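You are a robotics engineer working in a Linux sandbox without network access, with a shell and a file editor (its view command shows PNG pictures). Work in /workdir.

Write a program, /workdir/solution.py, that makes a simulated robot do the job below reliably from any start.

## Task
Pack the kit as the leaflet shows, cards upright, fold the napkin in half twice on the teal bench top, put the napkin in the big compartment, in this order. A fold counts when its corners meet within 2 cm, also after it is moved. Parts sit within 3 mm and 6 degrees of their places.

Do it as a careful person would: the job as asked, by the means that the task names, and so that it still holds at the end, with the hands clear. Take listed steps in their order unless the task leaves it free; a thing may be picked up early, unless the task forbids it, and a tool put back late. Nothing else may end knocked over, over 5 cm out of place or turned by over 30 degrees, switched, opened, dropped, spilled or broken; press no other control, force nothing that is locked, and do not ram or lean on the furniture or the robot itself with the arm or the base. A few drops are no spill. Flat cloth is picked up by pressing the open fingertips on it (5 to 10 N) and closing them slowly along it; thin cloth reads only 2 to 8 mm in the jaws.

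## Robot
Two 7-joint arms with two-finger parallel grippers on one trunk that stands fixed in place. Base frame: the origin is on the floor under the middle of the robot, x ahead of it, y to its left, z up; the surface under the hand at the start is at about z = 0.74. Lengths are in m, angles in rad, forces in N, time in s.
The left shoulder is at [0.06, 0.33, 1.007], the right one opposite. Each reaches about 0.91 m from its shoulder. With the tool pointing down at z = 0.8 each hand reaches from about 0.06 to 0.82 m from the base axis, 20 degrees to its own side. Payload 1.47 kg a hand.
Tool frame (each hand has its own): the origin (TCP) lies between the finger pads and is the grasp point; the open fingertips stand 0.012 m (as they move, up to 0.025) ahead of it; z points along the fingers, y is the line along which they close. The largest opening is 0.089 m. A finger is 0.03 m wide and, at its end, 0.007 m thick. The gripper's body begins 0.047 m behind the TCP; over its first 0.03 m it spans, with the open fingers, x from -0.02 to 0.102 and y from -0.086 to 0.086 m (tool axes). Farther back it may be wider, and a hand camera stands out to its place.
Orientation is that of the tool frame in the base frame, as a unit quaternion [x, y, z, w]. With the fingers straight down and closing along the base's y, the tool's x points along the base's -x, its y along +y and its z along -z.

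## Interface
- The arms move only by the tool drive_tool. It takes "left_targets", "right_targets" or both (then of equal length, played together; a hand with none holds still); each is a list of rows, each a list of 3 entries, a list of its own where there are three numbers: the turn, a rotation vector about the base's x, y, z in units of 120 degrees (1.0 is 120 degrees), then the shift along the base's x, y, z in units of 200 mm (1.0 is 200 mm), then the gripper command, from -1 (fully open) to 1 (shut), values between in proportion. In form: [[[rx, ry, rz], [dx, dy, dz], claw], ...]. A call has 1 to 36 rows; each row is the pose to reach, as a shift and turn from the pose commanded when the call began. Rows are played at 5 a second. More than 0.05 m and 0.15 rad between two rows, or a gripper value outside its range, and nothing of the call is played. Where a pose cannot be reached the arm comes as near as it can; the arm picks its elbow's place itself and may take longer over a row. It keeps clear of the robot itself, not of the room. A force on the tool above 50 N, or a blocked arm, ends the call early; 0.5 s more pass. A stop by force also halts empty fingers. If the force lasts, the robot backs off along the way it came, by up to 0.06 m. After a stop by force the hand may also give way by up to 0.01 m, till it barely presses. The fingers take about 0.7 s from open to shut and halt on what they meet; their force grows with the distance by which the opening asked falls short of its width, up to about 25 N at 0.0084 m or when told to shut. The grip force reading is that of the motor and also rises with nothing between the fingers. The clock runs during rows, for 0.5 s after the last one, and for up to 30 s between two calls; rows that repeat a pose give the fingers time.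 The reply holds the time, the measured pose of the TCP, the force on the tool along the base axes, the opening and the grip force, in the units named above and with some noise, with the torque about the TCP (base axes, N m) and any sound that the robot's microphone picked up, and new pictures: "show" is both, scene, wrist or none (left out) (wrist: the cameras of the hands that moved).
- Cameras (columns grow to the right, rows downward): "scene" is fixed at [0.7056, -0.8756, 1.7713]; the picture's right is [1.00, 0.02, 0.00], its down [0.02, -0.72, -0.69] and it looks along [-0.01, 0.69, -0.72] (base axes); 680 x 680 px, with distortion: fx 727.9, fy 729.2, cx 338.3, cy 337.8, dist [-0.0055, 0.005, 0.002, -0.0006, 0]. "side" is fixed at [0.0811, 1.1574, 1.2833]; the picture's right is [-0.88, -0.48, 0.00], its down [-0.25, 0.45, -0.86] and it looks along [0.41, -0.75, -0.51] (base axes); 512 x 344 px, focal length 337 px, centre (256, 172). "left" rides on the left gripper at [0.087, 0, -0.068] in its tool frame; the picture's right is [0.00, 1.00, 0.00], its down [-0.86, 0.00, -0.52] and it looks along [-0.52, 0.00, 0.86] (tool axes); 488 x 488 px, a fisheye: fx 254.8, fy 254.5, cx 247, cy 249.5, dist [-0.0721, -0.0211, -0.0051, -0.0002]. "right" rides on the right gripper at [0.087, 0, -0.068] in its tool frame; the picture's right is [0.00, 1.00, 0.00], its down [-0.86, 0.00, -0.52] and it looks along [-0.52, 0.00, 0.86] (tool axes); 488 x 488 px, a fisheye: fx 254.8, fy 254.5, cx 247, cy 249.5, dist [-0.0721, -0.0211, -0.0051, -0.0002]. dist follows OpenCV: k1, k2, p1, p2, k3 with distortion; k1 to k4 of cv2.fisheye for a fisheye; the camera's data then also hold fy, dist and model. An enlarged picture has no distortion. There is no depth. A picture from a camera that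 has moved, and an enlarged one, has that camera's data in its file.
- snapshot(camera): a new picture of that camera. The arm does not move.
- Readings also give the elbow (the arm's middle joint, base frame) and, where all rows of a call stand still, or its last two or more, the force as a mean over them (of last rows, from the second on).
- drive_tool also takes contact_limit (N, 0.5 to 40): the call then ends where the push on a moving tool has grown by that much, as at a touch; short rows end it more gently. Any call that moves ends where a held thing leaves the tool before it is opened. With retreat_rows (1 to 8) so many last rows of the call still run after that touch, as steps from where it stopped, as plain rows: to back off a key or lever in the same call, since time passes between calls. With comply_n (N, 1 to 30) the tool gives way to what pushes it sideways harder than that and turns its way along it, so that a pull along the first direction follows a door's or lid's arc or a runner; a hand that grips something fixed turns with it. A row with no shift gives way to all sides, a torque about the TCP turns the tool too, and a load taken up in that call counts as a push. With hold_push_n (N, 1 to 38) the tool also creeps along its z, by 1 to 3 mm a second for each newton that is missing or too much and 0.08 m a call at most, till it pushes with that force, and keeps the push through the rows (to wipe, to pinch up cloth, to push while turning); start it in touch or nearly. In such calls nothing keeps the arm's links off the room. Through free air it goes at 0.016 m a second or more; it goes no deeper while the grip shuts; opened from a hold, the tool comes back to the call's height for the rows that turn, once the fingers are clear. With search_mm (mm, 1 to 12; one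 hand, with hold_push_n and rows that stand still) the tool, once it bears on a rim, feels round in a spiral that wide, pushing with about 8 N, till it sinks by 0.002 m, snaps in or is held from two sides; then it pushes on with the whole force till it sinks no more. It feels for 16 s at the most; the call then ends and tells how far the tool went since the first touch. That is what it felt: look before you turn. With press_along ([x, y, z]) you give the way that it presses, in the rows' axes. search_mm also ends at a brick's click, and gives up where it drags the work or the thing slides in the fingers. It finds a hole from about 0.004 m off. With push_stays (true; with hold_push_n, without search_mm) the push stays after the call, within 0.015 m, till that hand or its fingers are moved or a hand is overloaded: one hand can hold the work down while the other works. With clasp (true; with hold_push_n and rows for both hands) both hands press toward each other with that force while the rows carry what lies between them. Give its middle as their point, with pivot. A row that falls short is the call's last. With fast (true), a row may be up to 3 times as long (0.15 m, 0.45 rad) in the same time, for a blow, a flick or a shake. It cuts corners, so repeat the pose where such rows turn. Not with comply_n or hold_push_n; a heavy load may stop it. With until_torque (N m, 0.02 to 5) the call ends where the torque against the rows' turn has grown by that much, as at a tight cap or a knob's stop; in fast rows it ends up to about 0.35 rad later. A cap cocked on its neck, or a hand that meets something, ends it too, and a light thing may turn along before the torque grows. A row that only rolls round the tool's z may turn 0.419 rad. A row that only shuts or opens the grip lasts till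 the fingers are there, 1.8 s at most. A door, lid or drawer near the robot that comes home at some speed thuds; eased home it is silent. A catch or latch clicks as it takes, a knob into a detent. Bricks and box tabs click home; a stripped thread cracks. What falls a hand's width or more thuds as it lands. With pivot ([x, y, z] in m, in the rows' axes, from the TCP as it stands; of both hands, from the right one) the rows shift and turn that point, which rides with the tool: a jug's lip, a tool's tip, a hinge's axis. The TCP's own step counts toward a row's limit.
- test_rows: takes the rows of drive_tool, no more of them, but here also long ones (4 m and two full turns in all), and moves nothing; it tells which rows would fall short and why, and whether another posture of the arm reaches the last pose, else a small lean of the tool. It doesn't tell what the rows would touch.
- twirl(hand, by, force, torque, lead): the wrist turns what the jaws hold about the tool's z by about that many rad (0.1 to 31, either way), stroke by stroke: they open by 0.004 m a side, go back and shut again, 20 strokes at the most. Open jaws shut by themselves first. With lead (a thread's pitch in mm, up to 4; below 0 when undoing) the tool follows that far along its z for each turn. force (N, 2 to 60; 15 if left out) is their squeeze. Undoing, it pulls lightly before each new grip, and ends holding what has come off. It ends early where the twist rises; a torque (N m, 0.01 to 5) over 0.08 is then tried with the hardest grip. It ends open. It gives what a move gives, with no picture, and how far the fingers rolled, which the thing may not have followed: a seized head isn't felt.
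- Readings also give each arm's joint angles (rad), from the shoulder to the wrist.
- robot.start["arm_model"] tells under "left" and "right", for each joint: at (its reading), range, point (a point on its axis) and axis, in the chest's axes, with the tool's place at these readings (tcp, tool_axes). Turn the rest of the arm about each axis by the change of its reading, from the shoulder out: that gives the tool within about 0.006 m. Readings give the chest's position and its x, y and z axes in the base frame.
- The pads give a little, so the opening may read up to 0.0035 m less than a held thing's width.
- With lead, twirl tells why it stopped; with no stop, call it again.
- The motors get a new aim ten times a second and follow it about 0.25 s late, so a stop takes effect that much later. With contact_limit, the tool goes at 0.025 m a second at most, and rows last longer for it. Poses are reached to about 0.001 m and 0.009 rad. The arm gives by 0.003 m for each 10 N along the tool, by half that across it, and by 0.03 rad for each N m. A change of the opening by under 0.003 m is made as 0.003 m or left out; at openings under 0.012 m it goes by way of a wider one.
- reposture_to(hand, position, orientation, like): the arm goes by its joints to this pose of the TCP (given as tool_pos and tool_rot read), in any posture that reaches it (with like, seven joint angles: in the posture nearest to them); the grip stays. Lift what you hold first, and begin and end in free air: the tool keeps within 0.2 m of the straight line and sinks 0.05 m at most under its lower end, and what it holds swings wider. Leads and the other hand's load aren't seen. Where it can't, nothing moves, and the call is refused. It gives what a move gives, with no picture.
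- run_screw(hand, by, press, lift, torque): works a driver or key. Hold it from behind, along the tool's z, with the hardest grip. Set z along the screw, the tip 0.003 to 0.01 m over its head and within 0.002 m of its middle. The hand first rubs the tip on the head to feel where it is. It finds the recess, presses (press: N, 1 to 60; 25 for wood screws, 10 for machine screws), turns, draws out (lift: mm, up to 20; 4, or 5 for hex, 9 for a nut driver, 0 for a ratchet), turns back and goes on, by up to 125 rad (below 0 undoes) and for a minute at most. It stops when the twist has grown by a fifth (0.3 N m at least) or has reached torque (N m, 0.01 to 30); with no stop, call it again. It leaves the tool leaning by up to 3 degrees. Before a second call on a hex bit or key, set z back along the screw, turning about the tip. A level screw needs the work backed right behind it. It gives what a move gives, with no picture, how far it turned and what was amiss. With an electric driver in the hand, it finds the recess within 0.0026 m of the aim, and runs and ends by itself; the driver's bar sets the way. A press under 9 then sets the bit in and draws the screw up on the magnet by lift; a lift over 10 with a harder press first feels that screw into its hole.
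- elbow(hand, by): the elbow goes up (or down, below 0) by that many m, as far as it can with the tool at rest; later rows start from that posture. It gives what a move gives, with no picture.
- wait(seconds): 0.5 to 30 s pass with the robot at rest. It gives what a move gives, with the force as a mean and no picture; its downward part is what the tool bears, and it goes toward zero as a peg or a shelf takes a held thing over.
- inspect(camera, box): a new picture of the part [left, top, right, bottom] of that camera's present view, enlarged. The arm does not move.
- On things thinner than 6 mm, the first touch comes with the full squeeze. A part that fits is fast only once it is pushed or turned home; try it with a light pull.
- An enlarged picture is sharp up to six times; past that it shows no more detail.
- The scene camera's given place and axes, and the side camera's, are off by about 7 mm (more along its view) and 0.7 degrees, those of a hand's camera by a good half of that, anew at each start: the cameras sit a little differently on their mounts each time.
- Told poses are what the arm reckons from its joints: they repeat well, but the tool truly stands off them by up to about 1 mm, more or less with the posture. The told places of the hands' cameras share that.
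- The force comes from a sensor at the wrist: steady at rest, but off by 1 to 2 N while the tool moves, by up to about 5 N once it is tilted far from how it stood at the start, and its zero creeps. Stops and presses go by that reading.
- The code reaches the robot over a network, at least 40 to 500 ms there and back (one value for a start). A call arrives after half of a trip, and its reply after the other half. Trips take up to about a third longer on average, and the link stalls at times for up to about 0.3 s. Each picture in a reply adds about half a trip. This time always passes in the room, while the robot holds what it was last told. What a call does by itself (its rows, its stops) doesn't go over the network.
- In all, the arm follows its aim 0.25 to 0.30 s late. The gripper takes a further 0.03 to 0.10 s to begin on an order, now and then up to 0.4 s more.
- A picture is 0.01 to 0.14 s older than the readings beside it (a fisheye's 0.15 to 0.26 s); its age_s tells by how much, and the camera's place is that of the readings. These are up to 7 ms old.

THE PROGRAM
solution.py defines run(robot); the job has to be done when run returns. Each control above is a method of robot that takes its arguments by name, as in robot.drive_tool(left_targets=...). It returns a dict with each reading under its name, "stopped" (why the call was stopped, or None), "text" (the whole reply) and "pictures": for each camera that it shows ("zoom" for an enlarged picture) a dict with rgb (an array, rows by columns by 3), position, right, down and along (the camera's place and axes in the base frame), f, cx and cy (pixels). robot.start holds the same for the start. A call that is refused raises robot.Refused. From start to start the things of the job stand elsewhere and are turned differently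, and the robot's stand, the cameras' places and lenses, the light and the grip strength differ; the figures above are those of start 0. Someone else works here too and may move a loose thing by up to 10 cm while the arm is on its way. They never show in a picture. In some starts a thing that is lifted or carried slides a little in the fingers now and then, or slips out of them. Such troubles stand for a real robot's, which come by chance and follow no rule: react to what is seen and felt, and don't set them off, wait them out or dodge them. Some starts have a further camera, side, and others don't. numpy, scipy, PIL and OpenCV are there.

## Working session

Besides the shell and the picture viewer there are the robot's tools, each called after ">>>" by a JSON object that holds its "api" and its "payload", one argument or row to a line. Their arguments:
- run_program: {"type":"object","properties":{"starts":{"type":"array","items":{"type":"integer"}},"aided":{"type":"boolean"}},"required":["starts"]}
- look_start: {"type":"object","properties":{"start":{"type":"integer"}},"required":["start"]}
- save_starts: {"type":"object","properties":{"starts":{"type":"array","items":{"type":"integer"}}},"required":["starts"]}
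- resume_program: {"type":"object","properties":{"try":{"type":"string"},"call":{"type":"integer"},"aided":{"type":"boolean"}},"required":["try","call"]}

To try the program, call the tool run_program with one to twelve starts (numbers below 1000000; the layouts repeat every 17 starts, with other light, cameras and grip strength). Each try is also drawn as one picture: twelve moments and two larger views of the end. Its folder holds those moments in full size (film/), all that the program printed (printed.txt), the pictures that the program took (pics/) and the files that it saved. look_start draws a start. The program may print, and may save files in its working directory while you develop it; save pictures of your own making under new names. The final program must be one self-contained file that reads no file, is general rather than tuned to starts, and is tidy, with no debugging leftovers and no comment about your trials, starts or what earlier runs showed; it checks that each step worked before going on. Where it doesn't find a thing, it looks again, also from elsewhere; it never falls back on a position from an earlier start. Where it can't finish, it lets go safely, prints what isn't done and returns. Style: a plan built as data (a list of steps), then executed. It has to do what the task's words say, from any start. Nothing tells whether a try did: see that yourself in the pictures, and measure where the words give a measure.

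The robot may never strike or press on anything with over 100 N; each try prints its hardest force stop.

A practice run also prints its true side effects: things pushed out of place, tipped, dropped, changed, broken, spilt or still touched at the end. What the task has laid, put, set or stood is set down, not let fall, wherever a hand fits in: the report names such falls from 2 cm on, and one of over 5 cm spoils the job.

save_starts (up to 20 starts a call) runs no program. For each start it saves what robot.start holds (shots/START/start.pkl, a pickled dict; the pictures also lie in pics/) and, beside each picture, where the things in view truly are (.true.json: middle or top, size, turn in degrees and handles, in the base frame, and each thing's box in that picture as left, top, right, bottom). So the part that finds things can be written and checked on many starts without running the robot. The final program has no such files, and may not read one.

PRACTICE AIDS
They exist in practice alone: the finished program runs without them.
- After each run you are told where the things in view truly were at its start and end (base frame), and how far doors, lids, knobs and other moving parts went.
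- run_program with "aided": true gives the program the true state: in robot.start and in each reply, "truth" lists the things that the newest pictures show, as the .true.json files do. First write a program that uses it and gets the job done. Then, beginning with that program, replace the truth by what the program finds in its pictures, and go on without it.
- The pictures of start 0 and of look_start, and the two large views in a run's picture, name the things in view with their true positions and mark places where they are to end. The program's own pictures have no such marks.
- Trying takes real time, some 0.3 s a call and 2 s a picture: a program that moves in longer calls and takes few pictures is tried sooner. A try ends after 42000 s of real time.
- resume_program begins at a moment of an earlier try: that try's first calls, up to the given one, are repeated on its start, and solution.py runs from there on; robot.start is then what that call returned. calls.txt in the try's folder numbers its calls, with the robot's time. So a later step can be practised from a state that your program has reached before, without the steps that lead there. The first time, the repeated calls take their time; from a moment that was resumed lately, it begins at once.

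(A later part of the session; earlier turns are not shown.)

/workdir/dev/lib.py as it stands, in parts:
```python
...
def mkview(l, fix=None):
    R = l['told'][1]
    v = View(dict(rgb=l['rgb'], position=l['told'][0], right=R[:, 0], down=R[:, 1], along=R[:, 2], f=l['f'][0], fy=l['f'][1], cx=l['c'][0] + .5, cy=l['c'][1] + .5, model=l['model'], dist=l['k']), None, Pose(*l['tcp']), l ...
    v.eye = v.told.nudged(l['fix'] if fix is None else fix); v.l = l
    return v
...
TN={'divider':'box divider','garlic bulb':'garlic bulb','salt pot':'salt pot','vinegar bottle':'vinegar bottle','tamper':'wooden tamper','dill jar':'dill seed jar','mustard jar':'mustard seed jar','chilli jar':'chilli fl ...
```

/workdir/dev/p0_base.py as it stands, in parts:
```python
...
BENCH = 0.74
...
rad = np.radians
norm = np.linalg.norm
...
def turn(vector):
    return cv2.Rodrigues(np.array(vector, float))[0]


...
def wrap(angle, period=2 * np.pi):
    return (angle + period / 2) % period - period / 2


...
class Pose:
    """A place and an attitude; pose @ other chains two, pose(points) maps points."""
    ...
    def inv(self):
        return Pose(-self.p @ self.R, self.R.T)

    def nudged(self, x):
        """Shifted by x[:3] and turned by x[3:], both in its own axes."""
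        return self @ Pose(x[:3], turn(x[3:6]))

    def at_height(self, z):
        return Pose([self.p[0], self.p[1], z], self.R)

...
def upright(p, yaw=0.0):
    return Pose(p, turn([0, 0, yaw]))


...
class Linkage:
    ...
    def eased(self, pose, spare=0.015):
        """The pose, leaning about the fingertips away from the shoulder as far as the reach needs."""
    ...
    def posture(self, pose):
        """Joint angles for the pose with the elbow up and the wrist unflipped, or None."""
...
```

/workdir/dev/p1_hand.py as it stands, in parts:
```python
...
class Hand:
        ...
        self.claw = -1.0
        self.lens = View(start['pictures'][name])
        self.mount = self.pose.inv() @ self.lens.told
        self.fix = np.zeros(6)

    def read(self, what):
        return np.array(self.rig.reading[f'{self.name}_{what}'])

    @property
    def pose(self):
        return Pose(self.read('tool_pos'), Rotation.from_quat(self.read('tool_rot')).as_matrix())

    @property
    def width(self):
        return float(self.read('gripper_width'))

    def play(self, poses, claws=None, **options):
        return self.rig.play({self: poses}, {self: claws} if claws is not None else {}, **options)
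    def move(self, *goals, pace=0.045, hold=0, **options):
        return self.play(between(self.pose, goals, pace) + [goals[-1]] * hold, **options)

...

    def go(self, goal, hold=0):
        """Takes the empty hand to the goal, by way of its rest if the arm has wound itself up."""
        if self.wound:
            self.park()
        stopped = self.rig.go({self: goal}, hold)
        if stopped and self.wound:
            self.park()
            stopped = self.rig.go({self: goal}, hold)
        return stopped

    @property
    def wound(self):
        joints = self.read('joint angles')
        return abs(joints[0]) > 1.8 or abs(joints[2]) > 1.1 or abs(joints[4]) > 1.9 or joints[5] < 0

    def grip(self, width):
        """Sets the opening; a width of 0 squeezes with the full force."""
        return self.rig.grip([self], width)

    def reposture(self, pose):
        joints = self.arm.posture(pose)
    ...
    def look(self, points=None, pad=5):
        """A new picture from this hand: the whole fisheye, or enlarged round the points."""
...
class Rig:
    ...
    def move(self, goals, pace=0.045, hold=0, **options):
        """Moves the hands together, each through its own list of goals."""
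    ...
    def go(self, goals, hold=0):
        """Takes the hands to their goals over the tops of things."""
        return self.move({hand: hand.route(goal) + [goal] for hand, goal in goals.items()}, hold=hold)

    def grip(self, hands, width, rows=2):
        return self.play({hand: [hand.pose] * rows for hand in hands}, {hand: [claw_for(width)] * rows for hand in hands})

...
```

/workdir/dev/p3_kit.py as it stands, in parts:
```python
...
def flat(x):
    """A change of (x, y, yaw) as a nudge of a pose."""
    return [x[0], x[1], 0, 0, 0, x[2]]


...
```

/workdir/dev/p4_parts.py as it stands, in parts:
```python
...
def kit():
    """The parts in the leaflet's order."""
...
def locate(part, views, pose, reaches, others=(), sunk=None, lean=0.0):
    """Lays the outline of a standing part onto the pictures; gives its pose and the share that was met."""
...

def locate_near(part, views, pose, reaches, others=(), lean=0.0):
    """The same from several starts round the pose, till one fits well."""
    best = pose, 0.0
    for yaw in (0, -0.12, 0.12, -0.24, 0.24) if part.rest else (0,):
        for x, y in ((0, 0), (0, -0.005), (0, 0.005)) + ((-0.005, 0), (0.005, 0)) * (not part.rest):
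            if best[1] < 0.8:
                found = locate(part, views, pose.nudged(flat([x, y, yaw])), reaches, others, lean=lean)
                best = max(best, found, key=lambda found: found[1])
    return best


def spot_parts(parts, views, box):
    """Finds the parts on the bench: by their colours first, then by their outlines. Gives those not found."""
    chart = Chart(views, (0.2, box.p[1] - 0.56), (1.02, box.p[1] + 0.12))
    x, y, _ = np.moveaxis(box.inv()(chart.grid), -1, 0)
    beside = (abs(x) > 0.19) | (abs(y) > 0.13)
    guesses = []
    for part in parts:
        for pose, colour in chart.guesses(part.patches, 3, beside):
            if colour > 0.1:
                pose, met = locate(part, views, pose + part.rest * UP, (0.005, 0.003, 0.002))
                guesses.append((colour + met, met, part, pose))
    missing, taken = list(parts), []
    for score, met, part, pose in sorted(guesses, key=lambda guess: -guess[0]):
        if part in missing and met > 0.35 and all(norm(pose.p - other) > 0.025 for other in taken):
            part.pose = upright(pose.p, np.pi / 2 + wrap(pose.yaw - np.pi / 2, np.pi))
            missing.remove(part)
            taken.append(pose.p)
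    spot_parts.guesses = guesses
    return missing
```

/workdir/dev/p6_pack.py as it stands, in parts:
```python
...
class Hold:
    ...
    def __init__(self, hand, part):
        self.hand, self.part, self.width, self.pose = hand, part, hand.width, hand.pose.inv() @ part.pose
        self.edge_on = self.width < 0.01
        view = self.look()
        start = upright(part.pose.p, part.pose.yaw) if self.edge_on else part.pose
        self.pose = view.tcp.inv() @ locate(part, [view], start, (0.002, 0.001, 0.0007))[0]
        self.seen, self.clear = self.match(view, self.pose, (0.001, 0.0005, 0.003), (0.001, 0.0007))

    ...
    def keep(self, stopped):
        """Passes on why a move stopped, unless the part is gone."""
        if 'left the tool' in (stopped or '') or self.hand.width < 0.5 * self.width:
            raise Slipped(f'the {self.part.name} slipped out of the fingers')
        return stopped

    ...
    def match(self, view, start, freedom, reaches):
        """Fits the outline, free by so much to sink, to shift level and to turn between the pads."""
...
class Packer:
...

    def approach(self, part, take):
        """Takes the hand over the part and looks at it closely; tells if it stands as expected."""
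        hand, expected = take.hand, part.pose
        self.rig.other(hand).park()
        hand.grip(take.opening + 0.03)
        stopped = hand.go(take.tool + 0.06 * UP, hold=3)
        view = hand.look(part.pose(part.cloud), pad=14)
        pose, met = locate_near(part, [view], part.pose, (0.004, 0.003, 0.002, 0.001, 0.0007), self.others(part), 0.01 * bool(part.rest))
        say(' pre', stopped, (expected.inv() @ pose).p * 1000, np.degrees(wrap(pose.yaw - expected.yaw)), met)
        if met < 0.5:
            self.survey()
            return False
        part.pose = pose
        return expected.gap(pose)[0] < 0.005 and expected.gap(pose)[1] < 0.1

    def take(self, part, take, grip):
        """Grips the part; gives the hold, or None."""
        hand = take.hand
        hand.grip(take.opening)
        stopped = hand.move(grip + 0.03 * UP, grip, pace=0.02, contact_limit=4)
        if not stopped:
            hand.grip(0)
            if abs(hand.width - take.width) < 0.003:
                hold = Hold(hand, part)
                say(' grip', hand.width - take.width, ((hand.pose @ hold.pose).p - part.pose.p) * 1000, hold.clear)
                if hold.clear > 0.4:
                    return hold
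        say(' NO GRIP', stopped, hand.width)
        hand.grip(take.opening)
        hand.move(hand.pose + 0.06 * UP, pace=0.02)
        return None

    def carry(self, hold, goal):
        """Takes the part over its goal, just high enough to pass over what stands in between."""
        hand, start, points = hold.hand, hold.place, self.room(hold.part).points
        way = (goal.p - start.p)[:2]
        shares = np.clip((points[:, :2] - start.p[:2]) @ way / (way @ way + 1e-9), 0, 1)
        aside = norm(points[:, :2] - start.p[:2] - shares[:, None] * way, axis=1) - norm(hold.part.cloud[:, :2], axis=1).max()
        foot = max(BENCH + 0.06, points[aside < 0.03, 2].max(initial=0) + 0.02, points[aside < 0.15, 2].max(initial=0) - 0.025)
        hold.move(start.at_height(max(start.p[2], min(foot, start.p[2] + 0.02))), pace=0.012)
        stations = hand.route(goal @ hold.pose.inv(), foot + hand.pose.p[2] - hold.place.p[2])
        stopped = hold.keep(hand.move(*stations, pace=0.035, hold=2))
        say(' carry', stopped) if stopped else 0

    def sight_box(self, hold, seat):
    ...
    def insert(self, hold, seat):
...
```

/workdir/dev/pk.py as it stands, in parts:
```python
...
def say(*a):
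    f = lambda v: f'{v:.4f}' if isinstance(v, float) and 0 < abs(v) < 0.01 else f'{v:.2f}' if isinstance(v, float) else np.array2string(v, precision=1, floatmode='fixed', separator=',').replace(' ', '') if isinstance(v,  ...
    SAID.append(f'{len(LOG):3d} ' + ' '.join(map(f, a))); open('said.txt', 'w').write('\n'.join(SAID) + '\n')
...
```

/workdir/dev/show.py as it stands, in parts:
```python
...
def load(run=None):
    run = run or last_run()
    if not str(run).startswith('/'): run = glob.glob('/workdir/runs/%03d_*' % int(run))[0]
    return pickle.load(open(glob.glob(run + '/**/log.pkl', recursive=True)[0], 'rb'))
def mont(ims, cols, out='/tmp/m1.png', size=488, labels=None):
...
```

>>> {"api": "run_program", "payload": {
  "starts": [0,6,7,8,11,12],
  "aided": true
}}

```text
start 0: the program ran to its end; ended at 354 s after 206 calls; force stops 0; side effects: pk dill is still touched; picture: runs/036_start0/film.png
truly, at the start (base frame, m): gift box middle [0.646, 0.064, 0.758], turned -89.0 degrees; dill seed jar middle [0.852, -0.324, 0.773], turned 113.0 degrees; mustard seed jar middle [0.646, -0.213, 0.773], turned -30.0 degrees; chilli flake jar middle [0.744, -0.319, 0.773], turned -59.0 degrees; peppercorn jar middle [0.513, -0.295, 0.773], turned 111.0 degrees; garlic bulb middle [0.748, -0.182, 0.766], turned 120.0 degrees; salt pot middle [0.579, -0.267, 0.769], turned -10.0 degrees; vinegar bottle middle [0.74, -0.253, 0.793], turned 151.0 degrees; wooden tamper middle [0.379, -0.115, 0.785], turned -33.0 degrees; box divider middle [0.63, -0.123, 0.767], turned 0.0 degrees; gift card middle [0.8, -0.122, 0.773], turned 0.0 degrees; kit price ticket middle [0.899, -0.119, 0.769], turned -76.0 degrees; napkin middle [0.617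, 0.405, 0.742], its own corners [[0.417, 0.49, 0.741], [0.532, 0.207, 0.741], [0.819, 0.317, 0.741], [0.699, 0.609, 0.741]], 93% lying open; teal bench top top [0.663, 0.19, 0.74], turned -90.0 degrees; big compartment top [0.59, 0.063, 0.746], turned -89.0 degrees; cup tread middle [0.538, -0.71, 0.746], turned -90.0 degrees
truly, at the end (base frame, m): gift box middle [0.646, 0.063, 0.758], turned -89.0 degrees; dill seed jar middle [0.745, 0.086, 0.82], turned 123.0 degrees; mustard seed jar middle [0.646, -0.213, 0.773], turned -30.0 degrees; chilli flake jar middle [0.744, -0.319, 0.773], turned -59.0 degrees; peppercorn jar middle [0.513, -0.295, 0.773], turned 111.0 degrees; garlic bulb middle [0.788, 0.146, 0.772], turned 120.0 degrees; salt pot middle [0.79, 0.092, 0.775], turned -29.0 degrees; vinegar bottle middle [0.79, 0.039, 0.799], turned 142.0 degrees; wooden tamper middle [0.791, -0.014, 0.791], turned 8.0 degrees; box divider middle [0.701, 0.064, 0.769], turned -89.0 degrees; gift card middle [0.8, -0.122, 0.773], turned 0.0 degrees; kit price ticket middle [0.899, -0.119, 0.769], turned -76.0 degrees; napkin middle [0.617, 0.405, 0.742], its own corners [[0.417, 0.49, 0.741], [0.532, 0.207, 0.741], [0.819, 0.317, 0.741], [0.699, 0.609, 0.741]], 93% lying open; teal bench top top [0.663, 0.19, 0.74], turned -90.0 degrees; big compartment top [0.59, 0.063, 0.746], turned -89.0 degrees; divider rack middle [0.685, -0.123, 0.748], turned 0.0 degrees
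TROUBLE the dill jar does not go into its seat

start 6: the program ran to its end; ended at 576 s after 274 calls; force stops 0; side effects: pk card is still touched; picture: runs/036_start6/film.png
truly, at the start (base frame, m): gift box middle [0.583, -0.058, 0.758], turned -88.0 degrees; dill seed jar middle [0.415, -0.346, 0.773], turned 85.0 degrees; mustard seed jar middle [0.558, -0.281, 0.773], turned 135.0 degrees; chilli flake jar middle [0.852, -0.201, 0.773], turned -104.0 degrees; peppercorn jar middle [0.643, -0.349, 0.773], turned 100.0 degrees; garlic bulb middle [0.716, -0.377, 0.766], turned 59.0 degrees; salt pot middle [0.292, -0.299, 0.769], turned -120.0 degrees; vinegar bottle middle [0.54, -0.346, 0.793], turned -172.0 degrees; wooden tamper middle [0.341, -0.135, 0.785], turned 136.0 degrees; box divider middle [0.584, -0.217, 0.767], turned 0.0 degrees; gift card middle [0.754, -0.216, 0.773], turned 0.0 degrees; kit price ticket middle [0.841, -0.297, 0.769], turned -97.0 degrees; napkin middle [0.631, 0.345, 0.742], its own corners [[0.456, 0.475, 0.741], [0.501, 0.172, 0.741], [0.806, 0.211, 0.741], [0.759, 0.523, 0.741]], 92% lying open; teal bench top top [0.613, 0.09, 0.74], turned -90.0 degrees; big compartment top [0.527, -0.06, 0.746], turned -88.0 degrees; divider rack middle [0.639, -0.217, 0.748], turned 0.0 degrees
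truly, at the end (base frame, m): gift box middle [0.591, -0.063, 0.758], turned -90.0 degrees; dill seed jar middle [0.68, 0.017, 0.779], turned 115.0 degrees; mustard seed jar middle [0.68, -0.037, 0.779], turned 145.0 degrees; chilli flake jar middle [0.68, -0.089, 0.779], turned -73.0 degrees; peppercorn jar middle [0.679, -0.142, 0.779], turned 119.0 degrees; garlic bulb middle [0.735, 0.017, 0.772], turned 60.0 degrees; salt pot middle [0.735, -0.036, 0.775], turned -80.0 degrees; vinegar bottle middle [0.735, -0.089, 0.799], turned -151.0 degrees; wooden tamper middle [0.735, -0.142, 0.791], turned 87.0 degrees; box divider middle [0.647, -0.063, 0.769], turned 90.0 degrees; gift card middle [0.407, -0.028, 0.827], turned 91.0 degrees; kit price ticket middle [0.841, -0.297, 0.769], turned -97.0 degrees; napkin middle [0.631, 0.345, 0.742], its own corners [[0.456, 0.475, 0.741], [0.501, 0.172, 0.741], [0.806, 0.211, 0.741], [0.759, 0.523, 0.741]], 92% lying open; teal bench top top [0.613, 0.09, 0.74], turned -90.0 degrees; big compartment top [0.535, -0.063, 0.746], turned -90.0 degrees; divider rack middle [0.639, -0.216, 0.748], turned 0.0 degrees
TROUBLE the box is not to be made out

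start 7: the program ran to its end; ended at 531 s after 272 calls; force stops 0; side effects: none; picture: runs/036_start7/film.png
truly, at the start (base frame, m): gift box middle [0.615, -0.036, 0.758], turned -93.0 degrees; dill seed jar middle [0.425, -0.27, 0.773], turned 75.0 degrees; mustard seed jar middle [0.622, -0.28, 0.773], turned -47.0 degrees; chilli flake jar middle [0.569, -0.386, 0.773], turned -154.0 degrees; peppercorn jar middle [0.343, -0.272, 0.773], turned -38.0 degrees; garlic bulb middle [0.344, -0.366, 0.766], turned 99.0 degrees; salt pot middle [0.73, -0.449, 0.769], turned -83.0 degrees; vinegar bottle middle [0.682, -0.278, 0.793], turned -2.0 degrees; wooden tamper middle [0.843, -0.338, 0.785], turned 63.0 degrees; box divider middle [0.632, -0.208, 0.767], turned -4.0 degrees; gift card middle [0.802, -0.219, 0.773], turned -4.0 degrees; kit price ticket middle [0.739, -0.362, 0.769], turned -92.0 degrees; napkin middle [0.626, 0.312, 0.742], its own corners [[0.454, 0.445, 0.741], [0.493, 0.142, 0.741], [0.799, 0.175, 0.741], [0.758, 0.488, 0.741]], 93% lying open; teal bench top top [0.613, 0.09, 0.74], turned -90.0 degrees; big compartment top [0.559, -0.033, 0.746], turned -93.0 degrees; cup tread middle [0.488, -0.81, 0.746], turned -90.0 degrees
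truly, at the end (base frame, m): gift box middle [0.615, -0.035, 0.758], turned -93.0 degrees; dill seed jar middle [0.708, 0.039, 0.779], turned 112.0 degrees; mustard seed jar middle [0.705, -0.013, 0.779], turned -30.0 degrees; chilli flake jar middle [0.702, -0.066, 0.779], turned -97.0 degrees; peppercorn jar middle [0.7, -0.119, 0.779], turned -52.0 degrees; garlic bulb middle [0.764, 0.036, 0.772], turned 168.0 degrees; salt pot middle [0.761, -0.016, 0.775], turned -26.0 degrees; vinegar bottle middle [0.756, -0.07, 0.799], turned 15.0 degrees; wooden tamper middle [0.755, -0.123, 0.791], turned 90.0 degrees; box divider middle [0.671, -0.038, 0.769], turned 87.0 degrees; gift card middle [0.443, 0.011, 0.773], turned 87.0 degrees; kit price ticket middle [0.439, -0.083, 0.769], turned -93.0 degrees; napkin middle [0.626, 0.312, 0.742], its own corners [[0.454, 0.445, 0.741], [0.493, 0.142, 0.741], [0.799, 0.175, 0.741], [0.758, 0.488, 0.741]], 93% lying open; teal bench top top [0.613, 0.09, 0.74], turned -90.0 degrees; big compartment top [0.559, -0.032, 0.746], turned -93.0 degrees; cup tread middle [0.488, -0.81, 0.746], turned -90.0 degrees

start 8: the program ran to its end; ended at 232 s after 130 calls; force stops 0; side effects: pk divider is still touched; picture: runs/036_start8/film.png
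truly, at the start (base frame, m): gift box middle [0.64, -0.07, 0.758], turned -89.0 degrees; dill seed jar middle [0.586, -0.343, 0.773], turned -137.0 degrees; mustard seed jar middle [0.695, -0.336, 0.773], turned -77.0 degrees; chilli flake jar middle [0.517, -0.428, 0.773], turned 149.0 degrees; peppercorn jar middle [0.58, -0.509, 0.773], turned 19.0 degrees; garlic bulb middle [0.849, -0.426, 0.766], turned -35.0 degrees; salt pot middle [0.871, -0.324, 0.769], turned -84.0 degrees; vinegar bottle middle [0.4, -0.348, 0.793], turned -82.0 degrees; wooden tamper middle [0.448, -0.475, 0.785], turned 58.0 degrees; box divider middle [0.522, -0.263, 0.767], turned -5.0 degrees; gift card middle [0.691, -0.277, 0.773], turned -5.0 degrees; kit price ticket middle [0.741, -0.407, 0.769], turned -68.0 degrees; napkin middle [0.591, 0.266, 0.742], its own corners [[0.431, 0.414, 0.741], [0.444, 0.108, 0.741], [0.751, 0.115, 0.741], [0.738, 0.429, 0.741]], 93% lying open; teal bench top top [0.613, 0.04, 0.74], turned -90.0 degrees; big compartment top [0.584, -0.071, 0.746], turned -89.0 degrees; divider rack middle [0.577, -0.268, 0.748], turned -5.0 degrees
truly, at the end (base frame, m): gift box middle [0.64, -0.07, 0.758], turned -89.0 degrees; dill seed jar middle [0.586, -0.343, 0.773], turned -137.0 degrees; mustard seed jar middle [0.695, -0.336, 0.773], turned -77.0 degrees; chilli flake jar middle [0.517, -0.428, 0.773], turned 149.0 degrees; peppercorn jar middle [0.58, -0.509, 0.773], turned 19.0 degrees; garlic bulb middle [0.849, -0.426, 0.766], turned -35.0 degrees; salt pot middle [0.871, -0.324, 0.769], turned -84.0 degrees; vinegar bottle middle [0.4, -0.348, 0.793], turned -82.0 degrees; wooden tamper middle [0.448, -0.475, 0.785], turned 58.0 degrees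; box divider middle [0.695, -0.079, 0.827], turned 91.0 degrees; gift card middle [0.691, -0.277, 0.773], turned -5.0 degrees; kit price ticket middle [0.741, -0.407, 0.769], turned -68.0 degrees; napkin middle [0.591, 0.266, 0.742], its own corners [[0.431, 0.414, 0.741], [0.444, 0.108, 0.741], [0.751, 0.115, 0.741], [0.738, 0.429, 0.741]], 93% lying open; teal bench top top [0.613, 0.04, 0.74], turned -90.0 degrees; big compartment top [0.584, -0.071, 0.746], turned -89.0 degrees; divider rack middle [0.577, -0.268, 0.748], turned -5.0 degrees
TROUBLE the divider does not go into its seat

start 11: the program ran to its end; ended at 485 s after 272 calls; force stops 0; side effects: pk card is still touched; picture: runs/036_start11/film.png
truly, at the start (base frame, m): gift box middle [0.576, -0.142, 0.758], turned -85.0 degrees; dill seed jar middle [0.677, -0.525, 0.773], turned -157.0 degrees; mustard seed jar middle [0.644, -0.418, 0.773], turned -173.0 degrees; chilli flake jar middle [0.866, -0.337, 0.773], turned 50.0 degrees; peppercorn jar middle [0.528, -0.514, 0.773], turned -112.0 degrees; garlic bulb middle [0.704, -0.415, 0.766], turned -147.0 degrees; salt pot middle [0.507, -0.441, 0.769], turned 86.0 degrees; vinegar bottle middle [0.365, -0.49, 0.793], turned 17.0 degrees; wooden tamper middle [0.354, -0.382, 0.785], turned -50.0 degrees; box divider middle [0.55, -0.344, 0.767], turned -1.0 degrees; gift card middle [0.72, -0.345, 0.773], turned -1.0 degrees; kit price ticket middle [0.855, -0.428, 0.769], turned -71.0 degrees; napkin middle [0.594, 0.24, 0.742], its own corners [[0.439, 0.393, 0.741], [0.442, 0.087, 0.741], [0.749, 0.084, 0.741], [0.745, 0.399, 0.741]], 92% lying open; teal bench top top [0.613, -0.01, 0.74], turned -90.0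 degrees; big compartment top [0.52, -0.147, 0.746], turned -85.0 degrees; divider rack middle [0.605, -0.345, 0.748], turned -1.0 degrees
truly, at the end (base frame, m): gift box middle [0.576, -0.142, 0.758], turned -85.0 degrees; dill seed jar middle [0.657, -0.055, 0.779], turned -112.0 degrees; mustard seed jar middle [0.662, -0.108, 0.779], turned -143.0 degrees; chilli flake jar middle [0.667, -0.16, 0.779], turned 105.0 degrees; peppercorn jar middle [0.671, -0.213, 0.779], turned -77.0 degrees; garlic bulb middle [0.712, -0.05, 0.772], turned -175.0 degrees; salt pot middle [0.717, -0.103, 0.775], turned 121.0 degrees; vinegar bottle middle [0.722, -0.156, 0.799], turned 62.0 degrees; wooden tamper middle [0.726, -0.209, 0.791], turned 5.0 degrees; box divider middle [0.631, -0.137, 0.769], turned 95.0 degrees; gift card middle [0.403, -0.121, 0.815], turned 97.0 degrees; kit price ticket middle [0.855, -0.428, 0.769], turned -71.0 degrees; napkin middle [0.594, 0.24, 0.742], its own corners [[0.439, 0.393, 0.741], [0.442, 0.087, 0.741], [0.749, 0.084, 0.741], [0.745, 0.399, 0.741]], 92% lying open; teal bench top top [0.613, -0.01, 0.74], turned -90.0 degrees; big compartment top [0.52, -0.146, 0.746], turned -85.0 degrees; divider rack middle [0.605, -0.346, 0.748], turned 0.0 degrees
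TROUBLE the gift card does not go into its seat

start 12: the program ran to its end; ended at 504 s after 275 calls; force stops 0; side effects: none; picture: runs/036_start12/film.png
truly, at the start (base frame, m): gift box middle [0.631, -0.054, 0.758], turned -89.0 degrees; dill seed jar middle [0.807, -0.435, 0.773], turned -137.0 degrees; mustard seed jar middle [0.908, -0.223, 0.773], turned 74.0 degrees; chilli flake jar middle [0.334, -0.267, 0.773], turned 25.0 degrees; peppercorn jar middle [0.466, -0.315, 0.773], turned -101.0 degrees; garlic bulb middle [0.705, -0.31, 0.766], turned 104.0 degrees; salt pot middle [0.536, -0.286, 0.769], turned 152.0 degrees; vinegar bottle middle [0.376, -0.092, 0.793], turned -84.0 degrees; wooden tamper middle [0.669, -0.374, 0.785], turned 114.0 degrees; box divider middle [0.573, -0.215, 0.767], turned 0.0 degrees; gift card middle [0.743, -0.214, 0.773], turned 0.0 degrees; kit price ticket middle [0.845, -0.301, 0.769], turned -64.0 degrees; napkin middle [0.639, 0.336, 0.742], its own corners [[0.456, 0.455, 0.741], [0.521, 0.155, 0.741], [0.823, 0.214, 0.741], [0.756, 0.522, 0.741]], 92% lying open; teal bench top top [0.613, 0.09, 0.74], turned -90.0 degrees; big compartment top [0.575, -0.054, 0.746], turned -89.0 degrees; divider rack middle [0.628, -0.215, 0.748], turned 0.0 degrees
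truly, at the end (base frame, m): gift box middle [0.631, -0.053, 0.758], turned -89.0 degrees; dill seed jar middle [0.718, 0.028, 0.779], turned -96.0 degrees; mustard seed jar middle [0.719, -0.027, 0.779], turned 55.0 degrees; chilli flake jar middle [0.719, -0.08, 0.779], turned 66.0 degrees; peppercorn jar middle [0.72, -0.132, 0.779], turned -91.0 degrees; garlic bulb middle [0.772, 0.027, 0.772], turned 152.0 degrees; salt pot middle [0.774, -0.026, 0.775], turned -157.0 degrees; vinegar bottle middle [0.774, -0.077, 0.799], turned -24.0 degrees; wooden tamper middle [0.775, -0.13, 0.791], turned 144.0 degrees; box divider middle [0.686, -0.052, 0.769], turned 91.0 degrees; gift card middle [0.456, -0.02, 0.773], turned 91.0 degrees; kit price ticket middle [0.46, -0.113, 0.769], turned -89.0 degrees; napkin middle [0.639, 0.336, 0.742], its own corners [[0.456, 0.455, 0.741], [0.521, 0.155, 0.741], [0.823, 0.214, 0.741], [0.756, 0.522, 0.741]], 92% lying open; teal bench top top [0.613, 0.09, 0.74], turned -90.0 degrees; big compartment top [0.575, -0.054, 0.746], turned -89.0 degrees; cup tread middle [0.488, -0.81, 0.746], turned -90.0 degrees
```

```bash
cd /workdir; c(){ cut -c1-150 | sed 's/np.float64//g'; }; echo == 0; sed -n '/dill/,$p' runs/036_start0/said.txt | c | head -9; echo == 6; sed -n '/gift/,$p' runs/036_start6/said.txt | c | head -24;  echo == 8; sed -n '/divider/,$p' runs/036_start8/said.txt | c | head -24; echo == 11; sed -n '/gift/,$p' runs/036_start11/said.txt | grep -v box | c | head -20; grep -h -E "lower|tap" runs/036_start{7,12}/said.txt | grep -E ",.*,.*,|tap" | c
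```

```text
== 0
 43 dill jar right 35.00 0.58 True
 44  pre None [-0.1,-1.2,0.0] -0.0000 0.92
 45  grip -0.0005 [0.3,-0.4,-0.0] 0.95
 45  carry out of reach: row 20 (row 20: joint 1 at its end (1 is at the shoulder); short by 0.026 m and 0.017 rad)
 46  held True [0.2,0.3,1.0] [-0.5,1.0,-0.3] ((0.89),)
 47  box [1.2,-1.1,0.5,-0.0,-0.0,3.8] 0.94 103
 47   true-believed [0.3,-0.5,-0.6] tilt 0
 47  lower 0 [17.3,17.3,17.3,17.3,17.3] [-18.8,-60.2]
 48  held True [0.1,0.1,0.5] [-0.1,0.1,-0.1] ((0.91),)
== 6
 61 gift card right 25.00 2.55 True
 62  pre None [0.3,1.5,0.0] 0.01 1.00
 63  grip -0.0002 [0.1,-0.9,-0.2] 1.00
 64  box [0.3,0.1,-0.0,-0.0,-0.0,0.3] 1.00 46
 64   true-believed [-0.1,-0.8,0.7] tilt 1
 64  lower 0 [11.5,10.9,11.3,11.9,10.4] [-0.0,0.5]
 64  tamp -0.05
 65  box [-0.3,-0.2,0.2,0.0,0.0,-0.4] 1.00 38
 65   true-believed [-0.8,-0.4,0.1] tilt 1
 65  lower 0 [10.8,11.0,10.8,10.8,10.8] [-0.5,-0.2]
 65  tamp 0.31
 66  box [0.1,0.2,0.1,0.0,0.0,-0.2] 1.00 29
 66   true-believed [-0.8,-1.5,1.0] tilt 2
 66  lower 2 [9.8,8.5,8.4,8.4,8.3,6.1] [0.3,-1.0]
 66  tamp -2.67
 67  box [0.3,-1.5,-0.0,0.0,0.0,1.5] 0.14 29
 69  box [-0.1,-2.4,-0.0,0.0,0.0,-7.2] 0.14 29
 71  box [-0.0,-1.4,-0.0,0.0,-0.0,2.4] 0.14 29
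== 8
 18 divider right 5.00 2.68 True
 19  pre None [-1.3,0.4,-0.0] 0.08 0.74
 20  grip 0.00 [-0.2,-0.2,-0.1] 0.83
 21  box [0.1,-0.2,-1.1,0.1,-0.0,-0.6] 0.84 278
 21   true-believed [-0.0,-9.5,-0.1] tilt 0
 21  lower 0 [29.7,27.7,27.6,27.5,26.5,12.5] [1.0,-0.7]
 21  tamp -0.60
 22  box [-0.4,-0.2,-0.5,0.1,0.0,0.2] 0.82 262
 22   true-believed [0.1,-10.0,1.5] tilt 1
 22  lower 3 [25.4,23.2,23.6,23.1,22.3,11.3] [0.4,0.4]
 22  tamp -2.10
 23  box [-0.2,0.5,-0.7,0.1,0.0,0.1] 0.81 257
 23   true-believed [-0.3,-9.9,1.5] tilt 1
 23  lower 3 [26.2,24.8,24.6,23.8,22.9,11.6] [0.5,-0.7]
 23  tamp -2.10
 24  box [0.2,-0.6,-1.1,0.1,0.0,0.0] 0.82 256
 24   true-believed [-0.2,-10.2,1.0] tilt 1
 24  lower 2 [26.3,24.7,25.6,24.7,23.5,11.8] [0.4,-1.0]
 24  tamp -1.50
 25  box [0.1,0.2,-0.7,0.1,0.1,0.4] 0.83 257
 25   true-believed [-0.4,-10.8,1.4] tilt 1
 25  lower 2 [26.1,25.0,24.5,24.7,23.7,11.6] [0.1,-0.6]
== 11
 61 gift card right 15.00 4.71 True
 62  pre None [0.1,3.0,0.0] 0.03 0.91
 63  grip -0.0003 [1.4,2.6,0.3] 0.78
 64   true-believed [2.3,-0.9,0.1] tilt 2
 64  lower 0 [12.4,12.5,12.4,12.2,12.1] [0.2,0.7]
 64  tamp -0.02
 65   true-believed [2.5,-0.8,-0.7] tilt 2
 65  lower 2 [12.0,12.2,12.1,12.2,12.2] [-0.7,-0.7]
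 65  tamp -0.0013
 66   true-believed [2.9,-0.6,-0.3] tilt 2
 66  lower 0 [12.1,12.3,12.1,12.1,12.1] [0.2,-0.3]
 66  tamp 0.0018
 67   true-believed [2.3,-1.5,-0.3] tilt 2
 67  lower 0 [12.0,11.9,11.9,12.1,12.0] [-0.2,0.2]
 67  tamp 0.0004
 68   true-believed [1.9,-1.0,0.0] tilt 2
 68  lower 0 [6.9,7.0,7.2,7.2,7.0,7.0] [0.0,1.0]
 21  lower 3 [19.5,10.5,-0.3] [-0.1,-1.0]
 21  tap True 0.97
 40  lower 0 [20.1,19.6,19.5,19.4,19.7] [-0.0,-0.7]
 42  lower 0 [19.5,15.0,10.5,5.0,5.0] [1.7,-0.0]
 71  tap True 0.89
 75  lower 0 [10.7,4.3,-0.9] [-0.3,-0.0]
 76  tap True 1.09
 21  tap True 1.23
 66  lower 0 [11.8,11.3,11.7,11.4,11.3] [0.4,0.1]
 67  lower 1 [12.1,12.0,11.8,11.9,9.8,-0.2] [0.4,1.0]
 67  tap True 1.12
 72  tap True 1.20
```

```bash
cd /workdir; cat > /tmp/a.py <<'E'
import sys; sys.path.insert(0,'/workdir/dev')
from lib import *
A=load('/workdir/runs/036_start11'); B=load('/workdir/runs/036_start8'); C=load('/workdir/runs/036_start6')
ims=[A[61],A[62],A[63],C[66],B[18],B[19],B[20],B[16]]
mont([l['rgb'] for l in ims],4,size=480,labels=[l['tag'] for l in ims])
L=load('/workdir/runs/036_start0')
for i,l in enumerate(L):
    if 36<i<47: print(i,l['tag'][:3],l['hand'][0],np.round(np.degrees(l['joints'])).astype(int).tolist(),(l['meas'][0]*100).round().astype(int).tolist())
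E
python3 /tmp/a.py
```

```text
37 sit r [43, 59, -33, 56, 44, 40, -25] [79, 4, 92]
38 app l [-48, -28, 111, 142, 19, -8, 25] [37, -11, 89]
39 loo l [-63, -34, 127, 142, 17, -18, 30] [37, -11, 83]
40 loo l [-120, -64, 121, 60, 27, 39, 36] [79, -2, 96]
41 sig l [-120, -64, 121, 60, 27, 39, 36] [79, -2, 96]
42 sit l [-120, -68, 124, 63, 27, 33, 38] [79, -1, 90]
43 app r [147, -68, -125, 67, -54, 35, 0] [85, -32, 86]
44 loo r [148, -73, -128, 65, -57, 31, 1] [85, -33, 80]
45 loo r [175, -80, -89, 62, -99, 65, 31] [75, 7, 93]
46 sig r [175, -80, -89, 62, -99, 65, 31] [75, 7, 93]
```

View /tmp/m1.png

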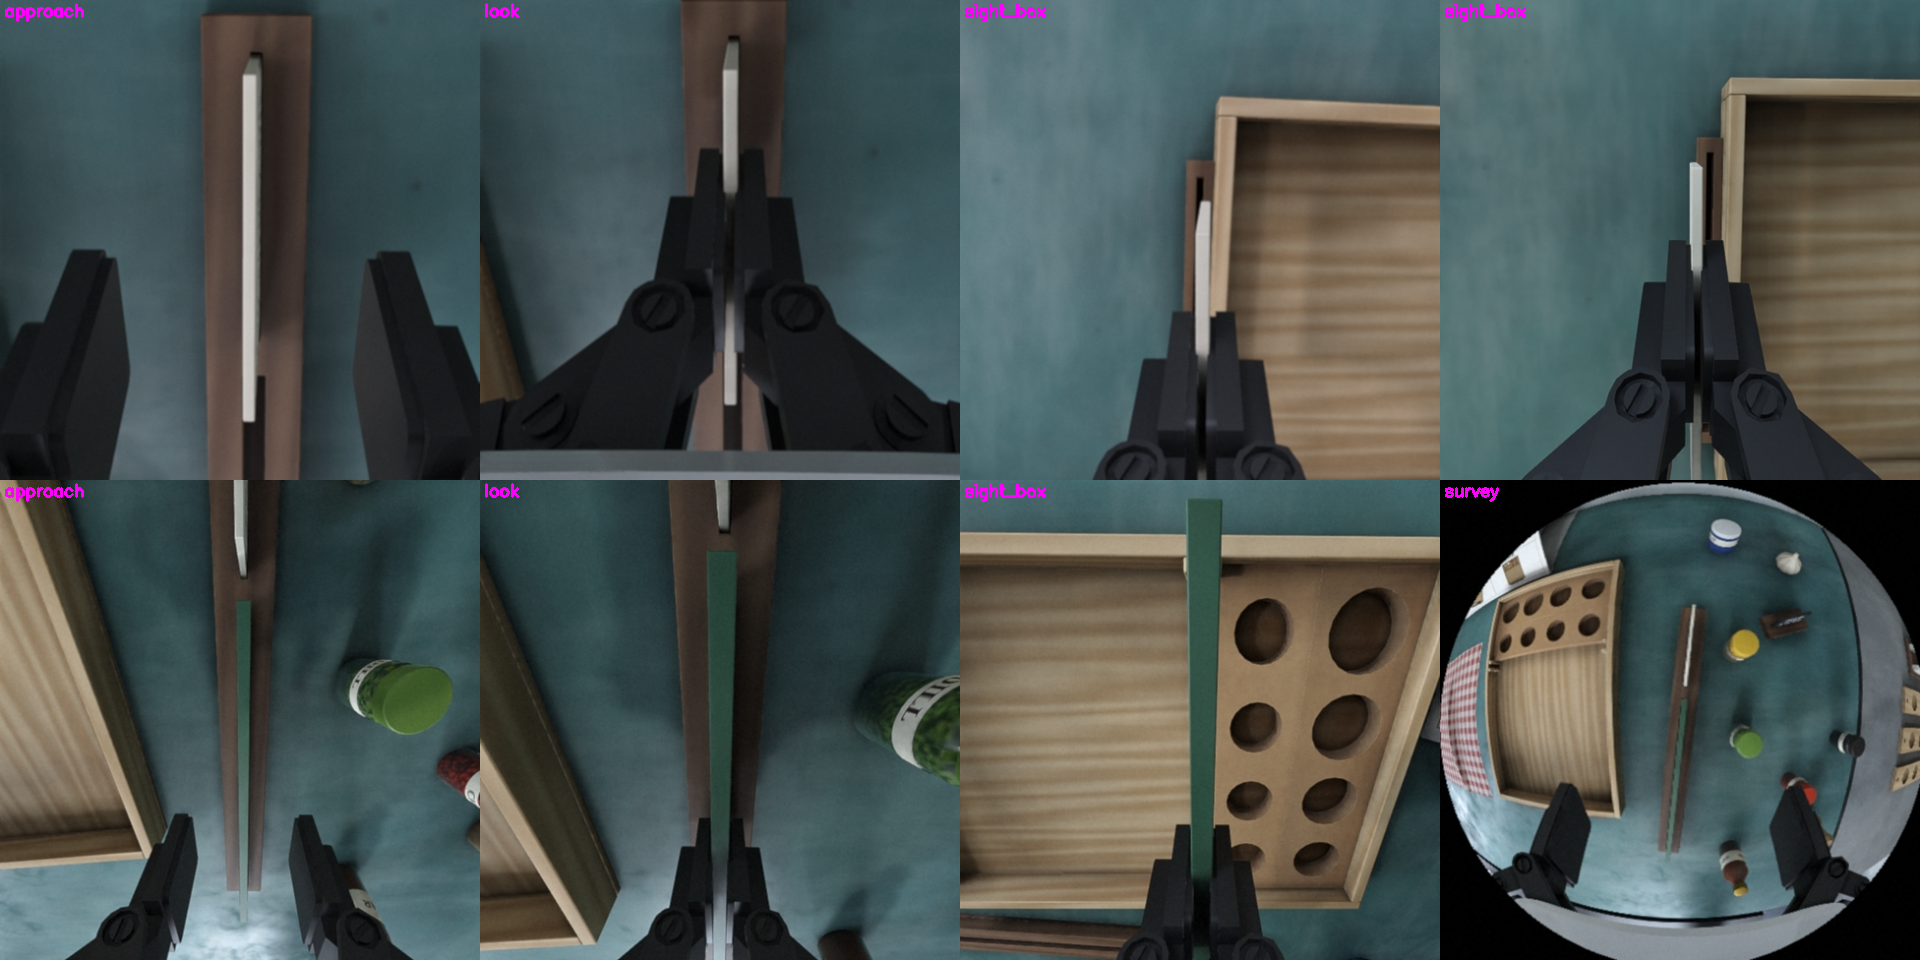

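```bash
cd /workdir; cat > /tmp/a.py <<'E'
import sys; sys.path.insert(0,'/workdir/dev')
from lib import *
P={p.name:p for p in kit()}; part=P['gift card']
def th(l): return {t['name']:t for t in (l['truth']['things'] if isinstance(l['truth'],dict) else l['truth'])}
ims=[]
for s in (11,6,7,12):
  L=load(f'/workdir/runs/036_start{s}')
  idx=[i for i,l in enumerate(L) if l.get('part')=='gift card']
  for i in [idx[0]-2,idx[0]-1]+idx[:3]:
    l=L[i]; t=th(l).get('gift card'); v=mkview(l)
    if i==idx[0]-2 and s==11: print(t)
    c=v.tcp.inv()(np.array(t['centre']))*1000
    out=f"{s} {i} {l['tag'][:4]} true centre in tool {c} tilt {t['tilt']} dyaw {np.degrees(wrap(rad(t['yaw'])-v.tcp.yaw,np.pi)):.1f} toolroll {np.degrees(v.tcp.R[2,1]):.1f} w {l['width']*1000:.1f}"
    if 'held' in l: h=Pose(*l['held']); out+=f" believed {h([0,0,.029])*1000} ydir {np.degrees(h.R[1,[0,2]])}"
    print(out)
  print('cam y', (v.tcp.inv()@v.eye).p*1000)
E
python3 /tmp/a.py
```

```text
{'name': 'gift card', 'centre': [0.72, -0.345, 0.773], 'size': [0.09, 0.003, 0.058], 'yaw': -1.0, 'tilt': 1, 'foot_top_z': [0.744, 0.802]}
11 61 appr true centre in tool [-24.72   2.04  89.04] tilt 1 dyaw -0.2 toolroll -0.3 w 42.3
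11 62 look true centre in tool [-8.91  0.05 30.16] tilt 2 dyaw -0.4 toolroll 2.0 w 2.7
11 63 sigh true centre in tool [-9.16  0.07 30.02] tilt 2 dyaw -0.3 toolroll 1.8 w 2.7 believed [-7.77 -2.07 30.39] ydir [-2.28  1.96]
11 64 sigh true centre in tool [-9.14  0.24 30.23] tilt 2 dyaw -0.6 toolroll 1.7 w 2.7 believed [-7.77 -2.07 30.37] ydir [-2.28  1.96]
11 65 sigh true centre in tool [-8.82  0.49 30.47] tilt 2 dyaw -0.8 toolroll 1.9 w 2.7 believed [-7.77 -2.07 30.37] ydir [-2.28  1.96]
cam y [ 81.76   1.61 -69.75]
6 61 appr true centre in tool [-39.51   2.58  84.82] tilt 1 dyaw -0.0 toolroll 0.1 w 42.3
6 62 look true centre in tool [-13.91   1.03  30.21] tilt 1 dyaw -0.3 toolroll 0.6 w 2.8
6 63 sigh true centre in tool [-14.27   0.81  29.72] tilt 1 dyaw -0.6 toolroll 0.6 w 2.8 believed [-13.73   0.96  30.29] ydir [1.71 0.62]
6 64 sigh true centre in tool [-14.     0.49  29.78] tilt 1 dyaw 0.3 toolroll 0.5 w 2.8 believed [-13.71   0.96  30.25] ydir [1.71 0.62]
6 65 sigh true centre in tool [-14.98   0.42  29.15] tilt 2 dyaw 0.2 toolroll 0.6 w 2.8 believed [-13.84   0.96  30.53] ydir [1.71 0.62]
cam y [ 83.91  -2.89 -59.21]
7 68 appr true centre in tool [-39.63  -2.19  84.47] tilt 1 dyaw -2.4 toolroll 0.0 w 42.4
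7 69 look true centre in tool [-14.23  -0.69  30.4 ] tilt 0 dyaw 0.1 toolroll -0.0 w 2.9
7 70 sigh true centre in tool [-14.2    0.45  30.33] tilt 0 dyaw -0.3 toolroll 0.1 w 2.9 believed [-15.03   0.23  30.03] ydir [-0.19 -0.03]
cam y [ 83.05   1.57 -68.82]
12 63 appr true centre in tool [-37.84  -3.44  84.77] tilt 3 dyaw -0.8 toolroll 1.9 w 42.8
12 64 look true centre in tool [-13.28  -0.31  30.43] tilt 4 dyaw -1.8 toolroll 4.1 w 2.9
12 65 sigh true centre in tool [-13.53  -0.73  30.36] tilt 4 dyaw -1.6 toolroll 3.9 w 2.9 believed [-13.18  -0.07  30.47] ydir [-0.24  4.1 ]
12 66 sigh true centre in tool [-12.76   0.18  30.34] tilt 4 dyaw -1.6 toolroll 4.1 w 2.9 believed [-12.93  -0.03  29.92] ydir [-0.24  4.1 ]
cam y [ 82.8    1.08 -66.11]
```

```bash
cd /workdir; python3 - <<'E'
s=open('dev/p4_parts.py').read()
a=s.index("def locate_near("); b=s.index("def spot_parts")
s=s[:a]+'''def locate_near(part, views, pose, reaches, others=(), lean=0.0):
    """The same, tried again from starts that are turned and shifted."""
    best = locate(part, views, pose, reaches, others, lean=lean)
    for step in np.array([[0, 0, 0.1], [0, 0.004, 0], [0.005, 0, 0]])[0 if part.rest else 1:]:
        middle = best[0]
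        for k in (-1, 1, -2, 2, -3, 3):
            if best[1] < (0.98 if part.rest else 0.8):
                found = locate(part, views, middle.nudged(flat(k * step)), reaches, others, lean=lean)
                best = found if found[1] > best[1] + 0.02 else best
    return best


'''+s[b:]
s=s.replace('''            part.pose = upright(pose.p, np.pi / 2 + wrap(pose.yaw - np.pi / 2, np.pi))
''','''            part.pose = locate_near(part, views, pose, (0.004, 0.003, 0.002))[0]
''')
open('dev/p4_parts.py','w').write(s)

s=open('dev/p6_pack.py').read()
a=s.index("        view = self.look()\n        start"); b=s.index("    @property\n    def place")
s=s[:a]+'''        if self.edge_on:
            square = turn(np.cross(self.pose.R[:, 1], [0, np.sign(self.pose.R[1, 1]), 0]))
            self.pose = Pose(self.pose.p * [1, 0, 1], square @ self.pose.R)
        else:
            view = self.look()
            self.pose = view.tcp.inv() @ locate(part, [view], part.pose, (0.002, 0.001, 0.0007), lean=0.01 * bool(part.rest))[0]
            self.seen, self.clear = self.match(view, self.pose, (0.001, 0.0005, 0.003), (0.001, 0.0007))

'''+s[b:]
s=s.replace('''                say(' grip', hand.width - take.width, ((hand.pose @ hold.pose).p - part.pose.p) * 1000, hold.clear)
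                if hold.clear > 0.4:''','''                say(' grip', hand.width - take.width, ((hand.pose @ hold.pose).p - part.pose.p) * 1000, hold.edge_on or hold.clear)
                if hold.edge_on or hold.clear > 0.4:''')
s=s.replace('''        stopped = hold.keep(hand.move(*stations, pace=0.035, hold=2))
        say(' carry', stopped) if stopped else 0
''','''        if hold.keep(hand.move(*stations, pace=0.035, hold=2)):
            hold.keep(hand.unwind(stations[-1]))
''')
open('dev/p6_pack.py','w').write(s)

s=open('dev/p1_hand.py').read()
a=s.index("    def go(self, goal, hold=0):"); b=s.index("    def grip(self, width):")
s=s[:a]+'''    def go(self, goal, hold=0):
        """Takes the empty hand to the goal, and leaves the arm there in a plain posture."""
        stopped = self.rig.go({self: goal}, hold)
        return self.unwind(goal) if stopped or self.wound else None

    @property
    def wound(self):
        joints = self.read('joint angles')
        return abs(joints[0]) > 2.3 or joints[1] < -0.7 or abs(joints[4]) > 2.1

    def unwind(self, goal):
        """Rises, takes a plain posture well over the goal, and comes down on it."""
        high = self.arm.eased(goal.at_height(max(goal.p[2], BENCH + 0.27)))
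        self.move(self.arm.eased(self.pose.at_height(high.p[2])))
        before = self.read('joint angles')
        ok = self.reposture(high)
        say(' UNWIND', self.name, ok, np.degrees(before).round(), np.degrees(self.read('joint angles')).round())
        return self.move(high, goal, hold=2)

'''+s[b:]
s=s.replace("        if self.wound:\n            self.reposture(self.rest)","        if self.wound or abs(self.read('joint angles')[2]) > 1:\n            self.reposture(self.rest)")
open('dev/p1_hand.py','w').write(s)
E
cat > /tmp/a.py <<'E'
import sys; sys.path.insert(0,'/workdir/dev')
from lib import *
P={p.name:p for p in kit()}; rng=np.random.default_rng(0)
def th(l): return {t['name']:t for t in (l['truth']['things'] if isinstance(l['truth'],dict) else l['truth'])}
res={}
for r in sorted(glob.glob('/workdir/runs/03[236]_*')):
  L=load(r)
  for l in L:
    if l['tag']!='approach': continue
    v=mkview(l); T=th(l)
    for n in ('divider','gift card','price ticket'):
      t=T.get(TN[n]); part=P[n]
      if not t or norm(np.array(t['centre'])[:2]-v.tcp.p[:2])>0.02: continue
      pose=upright([*t['centre'][:2],BENCH+.004],rad(t['yaw'])); es=[]
      for k in range(3):
        p,met=locate_near(part,[v],pose.nudged(flat(rng.uniform(-1,1,3)*[.012,.003,{'d':.01,'g':.04,'p':.2}[n[0]]])),(0.004,0.003,0.002,0.001,0.0007),lean=0.01)
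        e=pose.inv()(p([0,0,part.height/2]))*1000; es.append(f"{e[0]:.1f},{e[1]:.1f},{met:.2f}")
      res.setdefault(n,[]).append(r[-9:].replace('_start',':')[-5:]+' '+' '.join(es))
for n in res: print(n); print(' | '.join(res[n]))
E
python3 /tmp/a.py
```

```text
divider
2:10 -0.6,0.1,0.98 -0.6,0.1,0.98 -0.6,0.1,0.98 | 2:11 -0.1,0.0,0.86 -0.1,0.0,0.86 -0.1,-0.2,0.88 | 32:2 -0.3,1.6,0.95 -0.4,1.3,0.94 -0.3,1.6,0.95 | 32:3 -0.3,-0.1,0.86 -0.3,0.1,0.83 -0.3,0.1,0.83 | 32:4 -0.7,0.1,1.00 -0.7,0.1,1.00 -0.7,0.2,1.00 | 32:9 -0.5,0.1,0.99 -0.5,0.1,0.99 -0.5,0.1,0.99 | 33:0 2.5,0.1,0.95 2.5,0.1,0.95 -1.2,0.1,0.98 | 3:10 -0.6,-0.0,1.00 -0.6,-0.0,1.00 -0.6,-0.0,1.00 | 3:11 -0.0,-0.2,0.86 -0.0,-0.2,0.86 -0.0,-0.2,0.86 | 33:2 -0.4,1.3,0.94 -0.4,1.1,0.94 -0.4,1.1,0.94 | 33:3 -0.2,0.2,0.82 -0.2,0.2,0.82 -0.2,0.2,0.82 | 33:5 -0.4,-0.5,0.99 -0.4,-0.5,0.99 -0.4,-0.6,0.99 | 36:0 -1.3,0.1,0.97 -1.3,0.1,0.97 -1.3,0.1,0.97 | 6:11 -0.0,-0.2,0.86 3.8,-0.2,0.82 -0.0,-0.2,0.87 | 6:12 -0.3,0.2,0.99 -0.3,0.2,0.99 -0.3,0.2,0.99 | 36:6 -0.3,0.9,0.99 -0.3,0.9,0.99 -0.3,0.9,0.99 | 36:7 -0.4,-0.1,0.95 -0.4,-0.1,0.95 -0.4,-0.1,0.95 | 36:8 -0.8,0.2,0.81 -0.8,0.2,0.81 -0.8,0.2,0.81
gift card
32:4 -0.4,1.1,0.96 -0.3,1.1,0.98 -0.3,1.1,0.96 | 32:9 0.2,0.2,1.00 0.9,0.8,0.92 -0.2,0.1,0.91 | 3:11 -5.2,0.7,0.89 -5.2,0.7,0.89 1.6,0.8,0.83 | 33:2 -0.8,1.1,0.99 0.9,1.7,0.87 -0.8,1.8,0.88 | 33:3 -0.5,0.2,0.89 -1.0,1.7,0.95 -0.5,0.2,0.90 | 33:5 -0.1,0.1,0.99 -0.1,0.1,0.99 -0.1,0.1,0.99 | 6:11 0.2,-0.4,0.91 0.2,-0.4,0.91 0.2,-0.4,0.89 | 6:12 -0.7,-0.2,0.85 -1.0,0.7,0.92 -1.0,0.7,0.92 | 6:12 -1.0,0.9,0.98 0.2,1.2,0.90 -1.0,0.9,0.98 | 36:6 0.2,1.2,1.00 1.4,0.8,0.95 0.1,0.6,0.99 | 36:7 -1.0,-0.7,0.87 -0.2,0.9,0.95 -1.2,0.3,0.92
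price ticket
32:4 -0.8,-0.1,0.90 -0.8,-0.1,0.90 -0.8,-0.1,0.90 | 32:9 0.3,-0.6,1.00 0.3,-0.6,1.00 0.3,-0.6,1.00 | 33:0 3.1,0.3,0.80 3.0,-4.6,0.63 3.1,0.2,0.81 | 33:0 0.8,0.2,0.98 0.7,0.3,0.99 2.9,0.3,0.69 | 33:0 -3.1,3.9,0.84 3.1,2.0,0.88 0.9,0.3,0.99 | 33:0 1.0,0.2,0.96 1.0,0.2,0.96 3.4,0.2,0.79 | 33:0 -2.7,-15.4,0.64 0.9,0.2,0.96 0.8,0.3,0.99 | 33:2 -1.4,-1.1,0.93 -1.3,-1.1,0.93 -1.3,-1.1,0.93 | 33:3 13.7,-0.1,0.65 0.2,-0.1,0.60 -0.8,-0.1,0.58 | 33:5 0.3,-2.3,0.79 -0.1,-3.2,0.72 0.3,-1.3,0.89 | 6:12 0.4,-0.6,1.00 0.4,-0.6,1.00 0.4,-0.6,1.00 | 36:7 -10.9,2.0,0.56 -10.9,2.0,0.56 14.0,1.2,0.59
```

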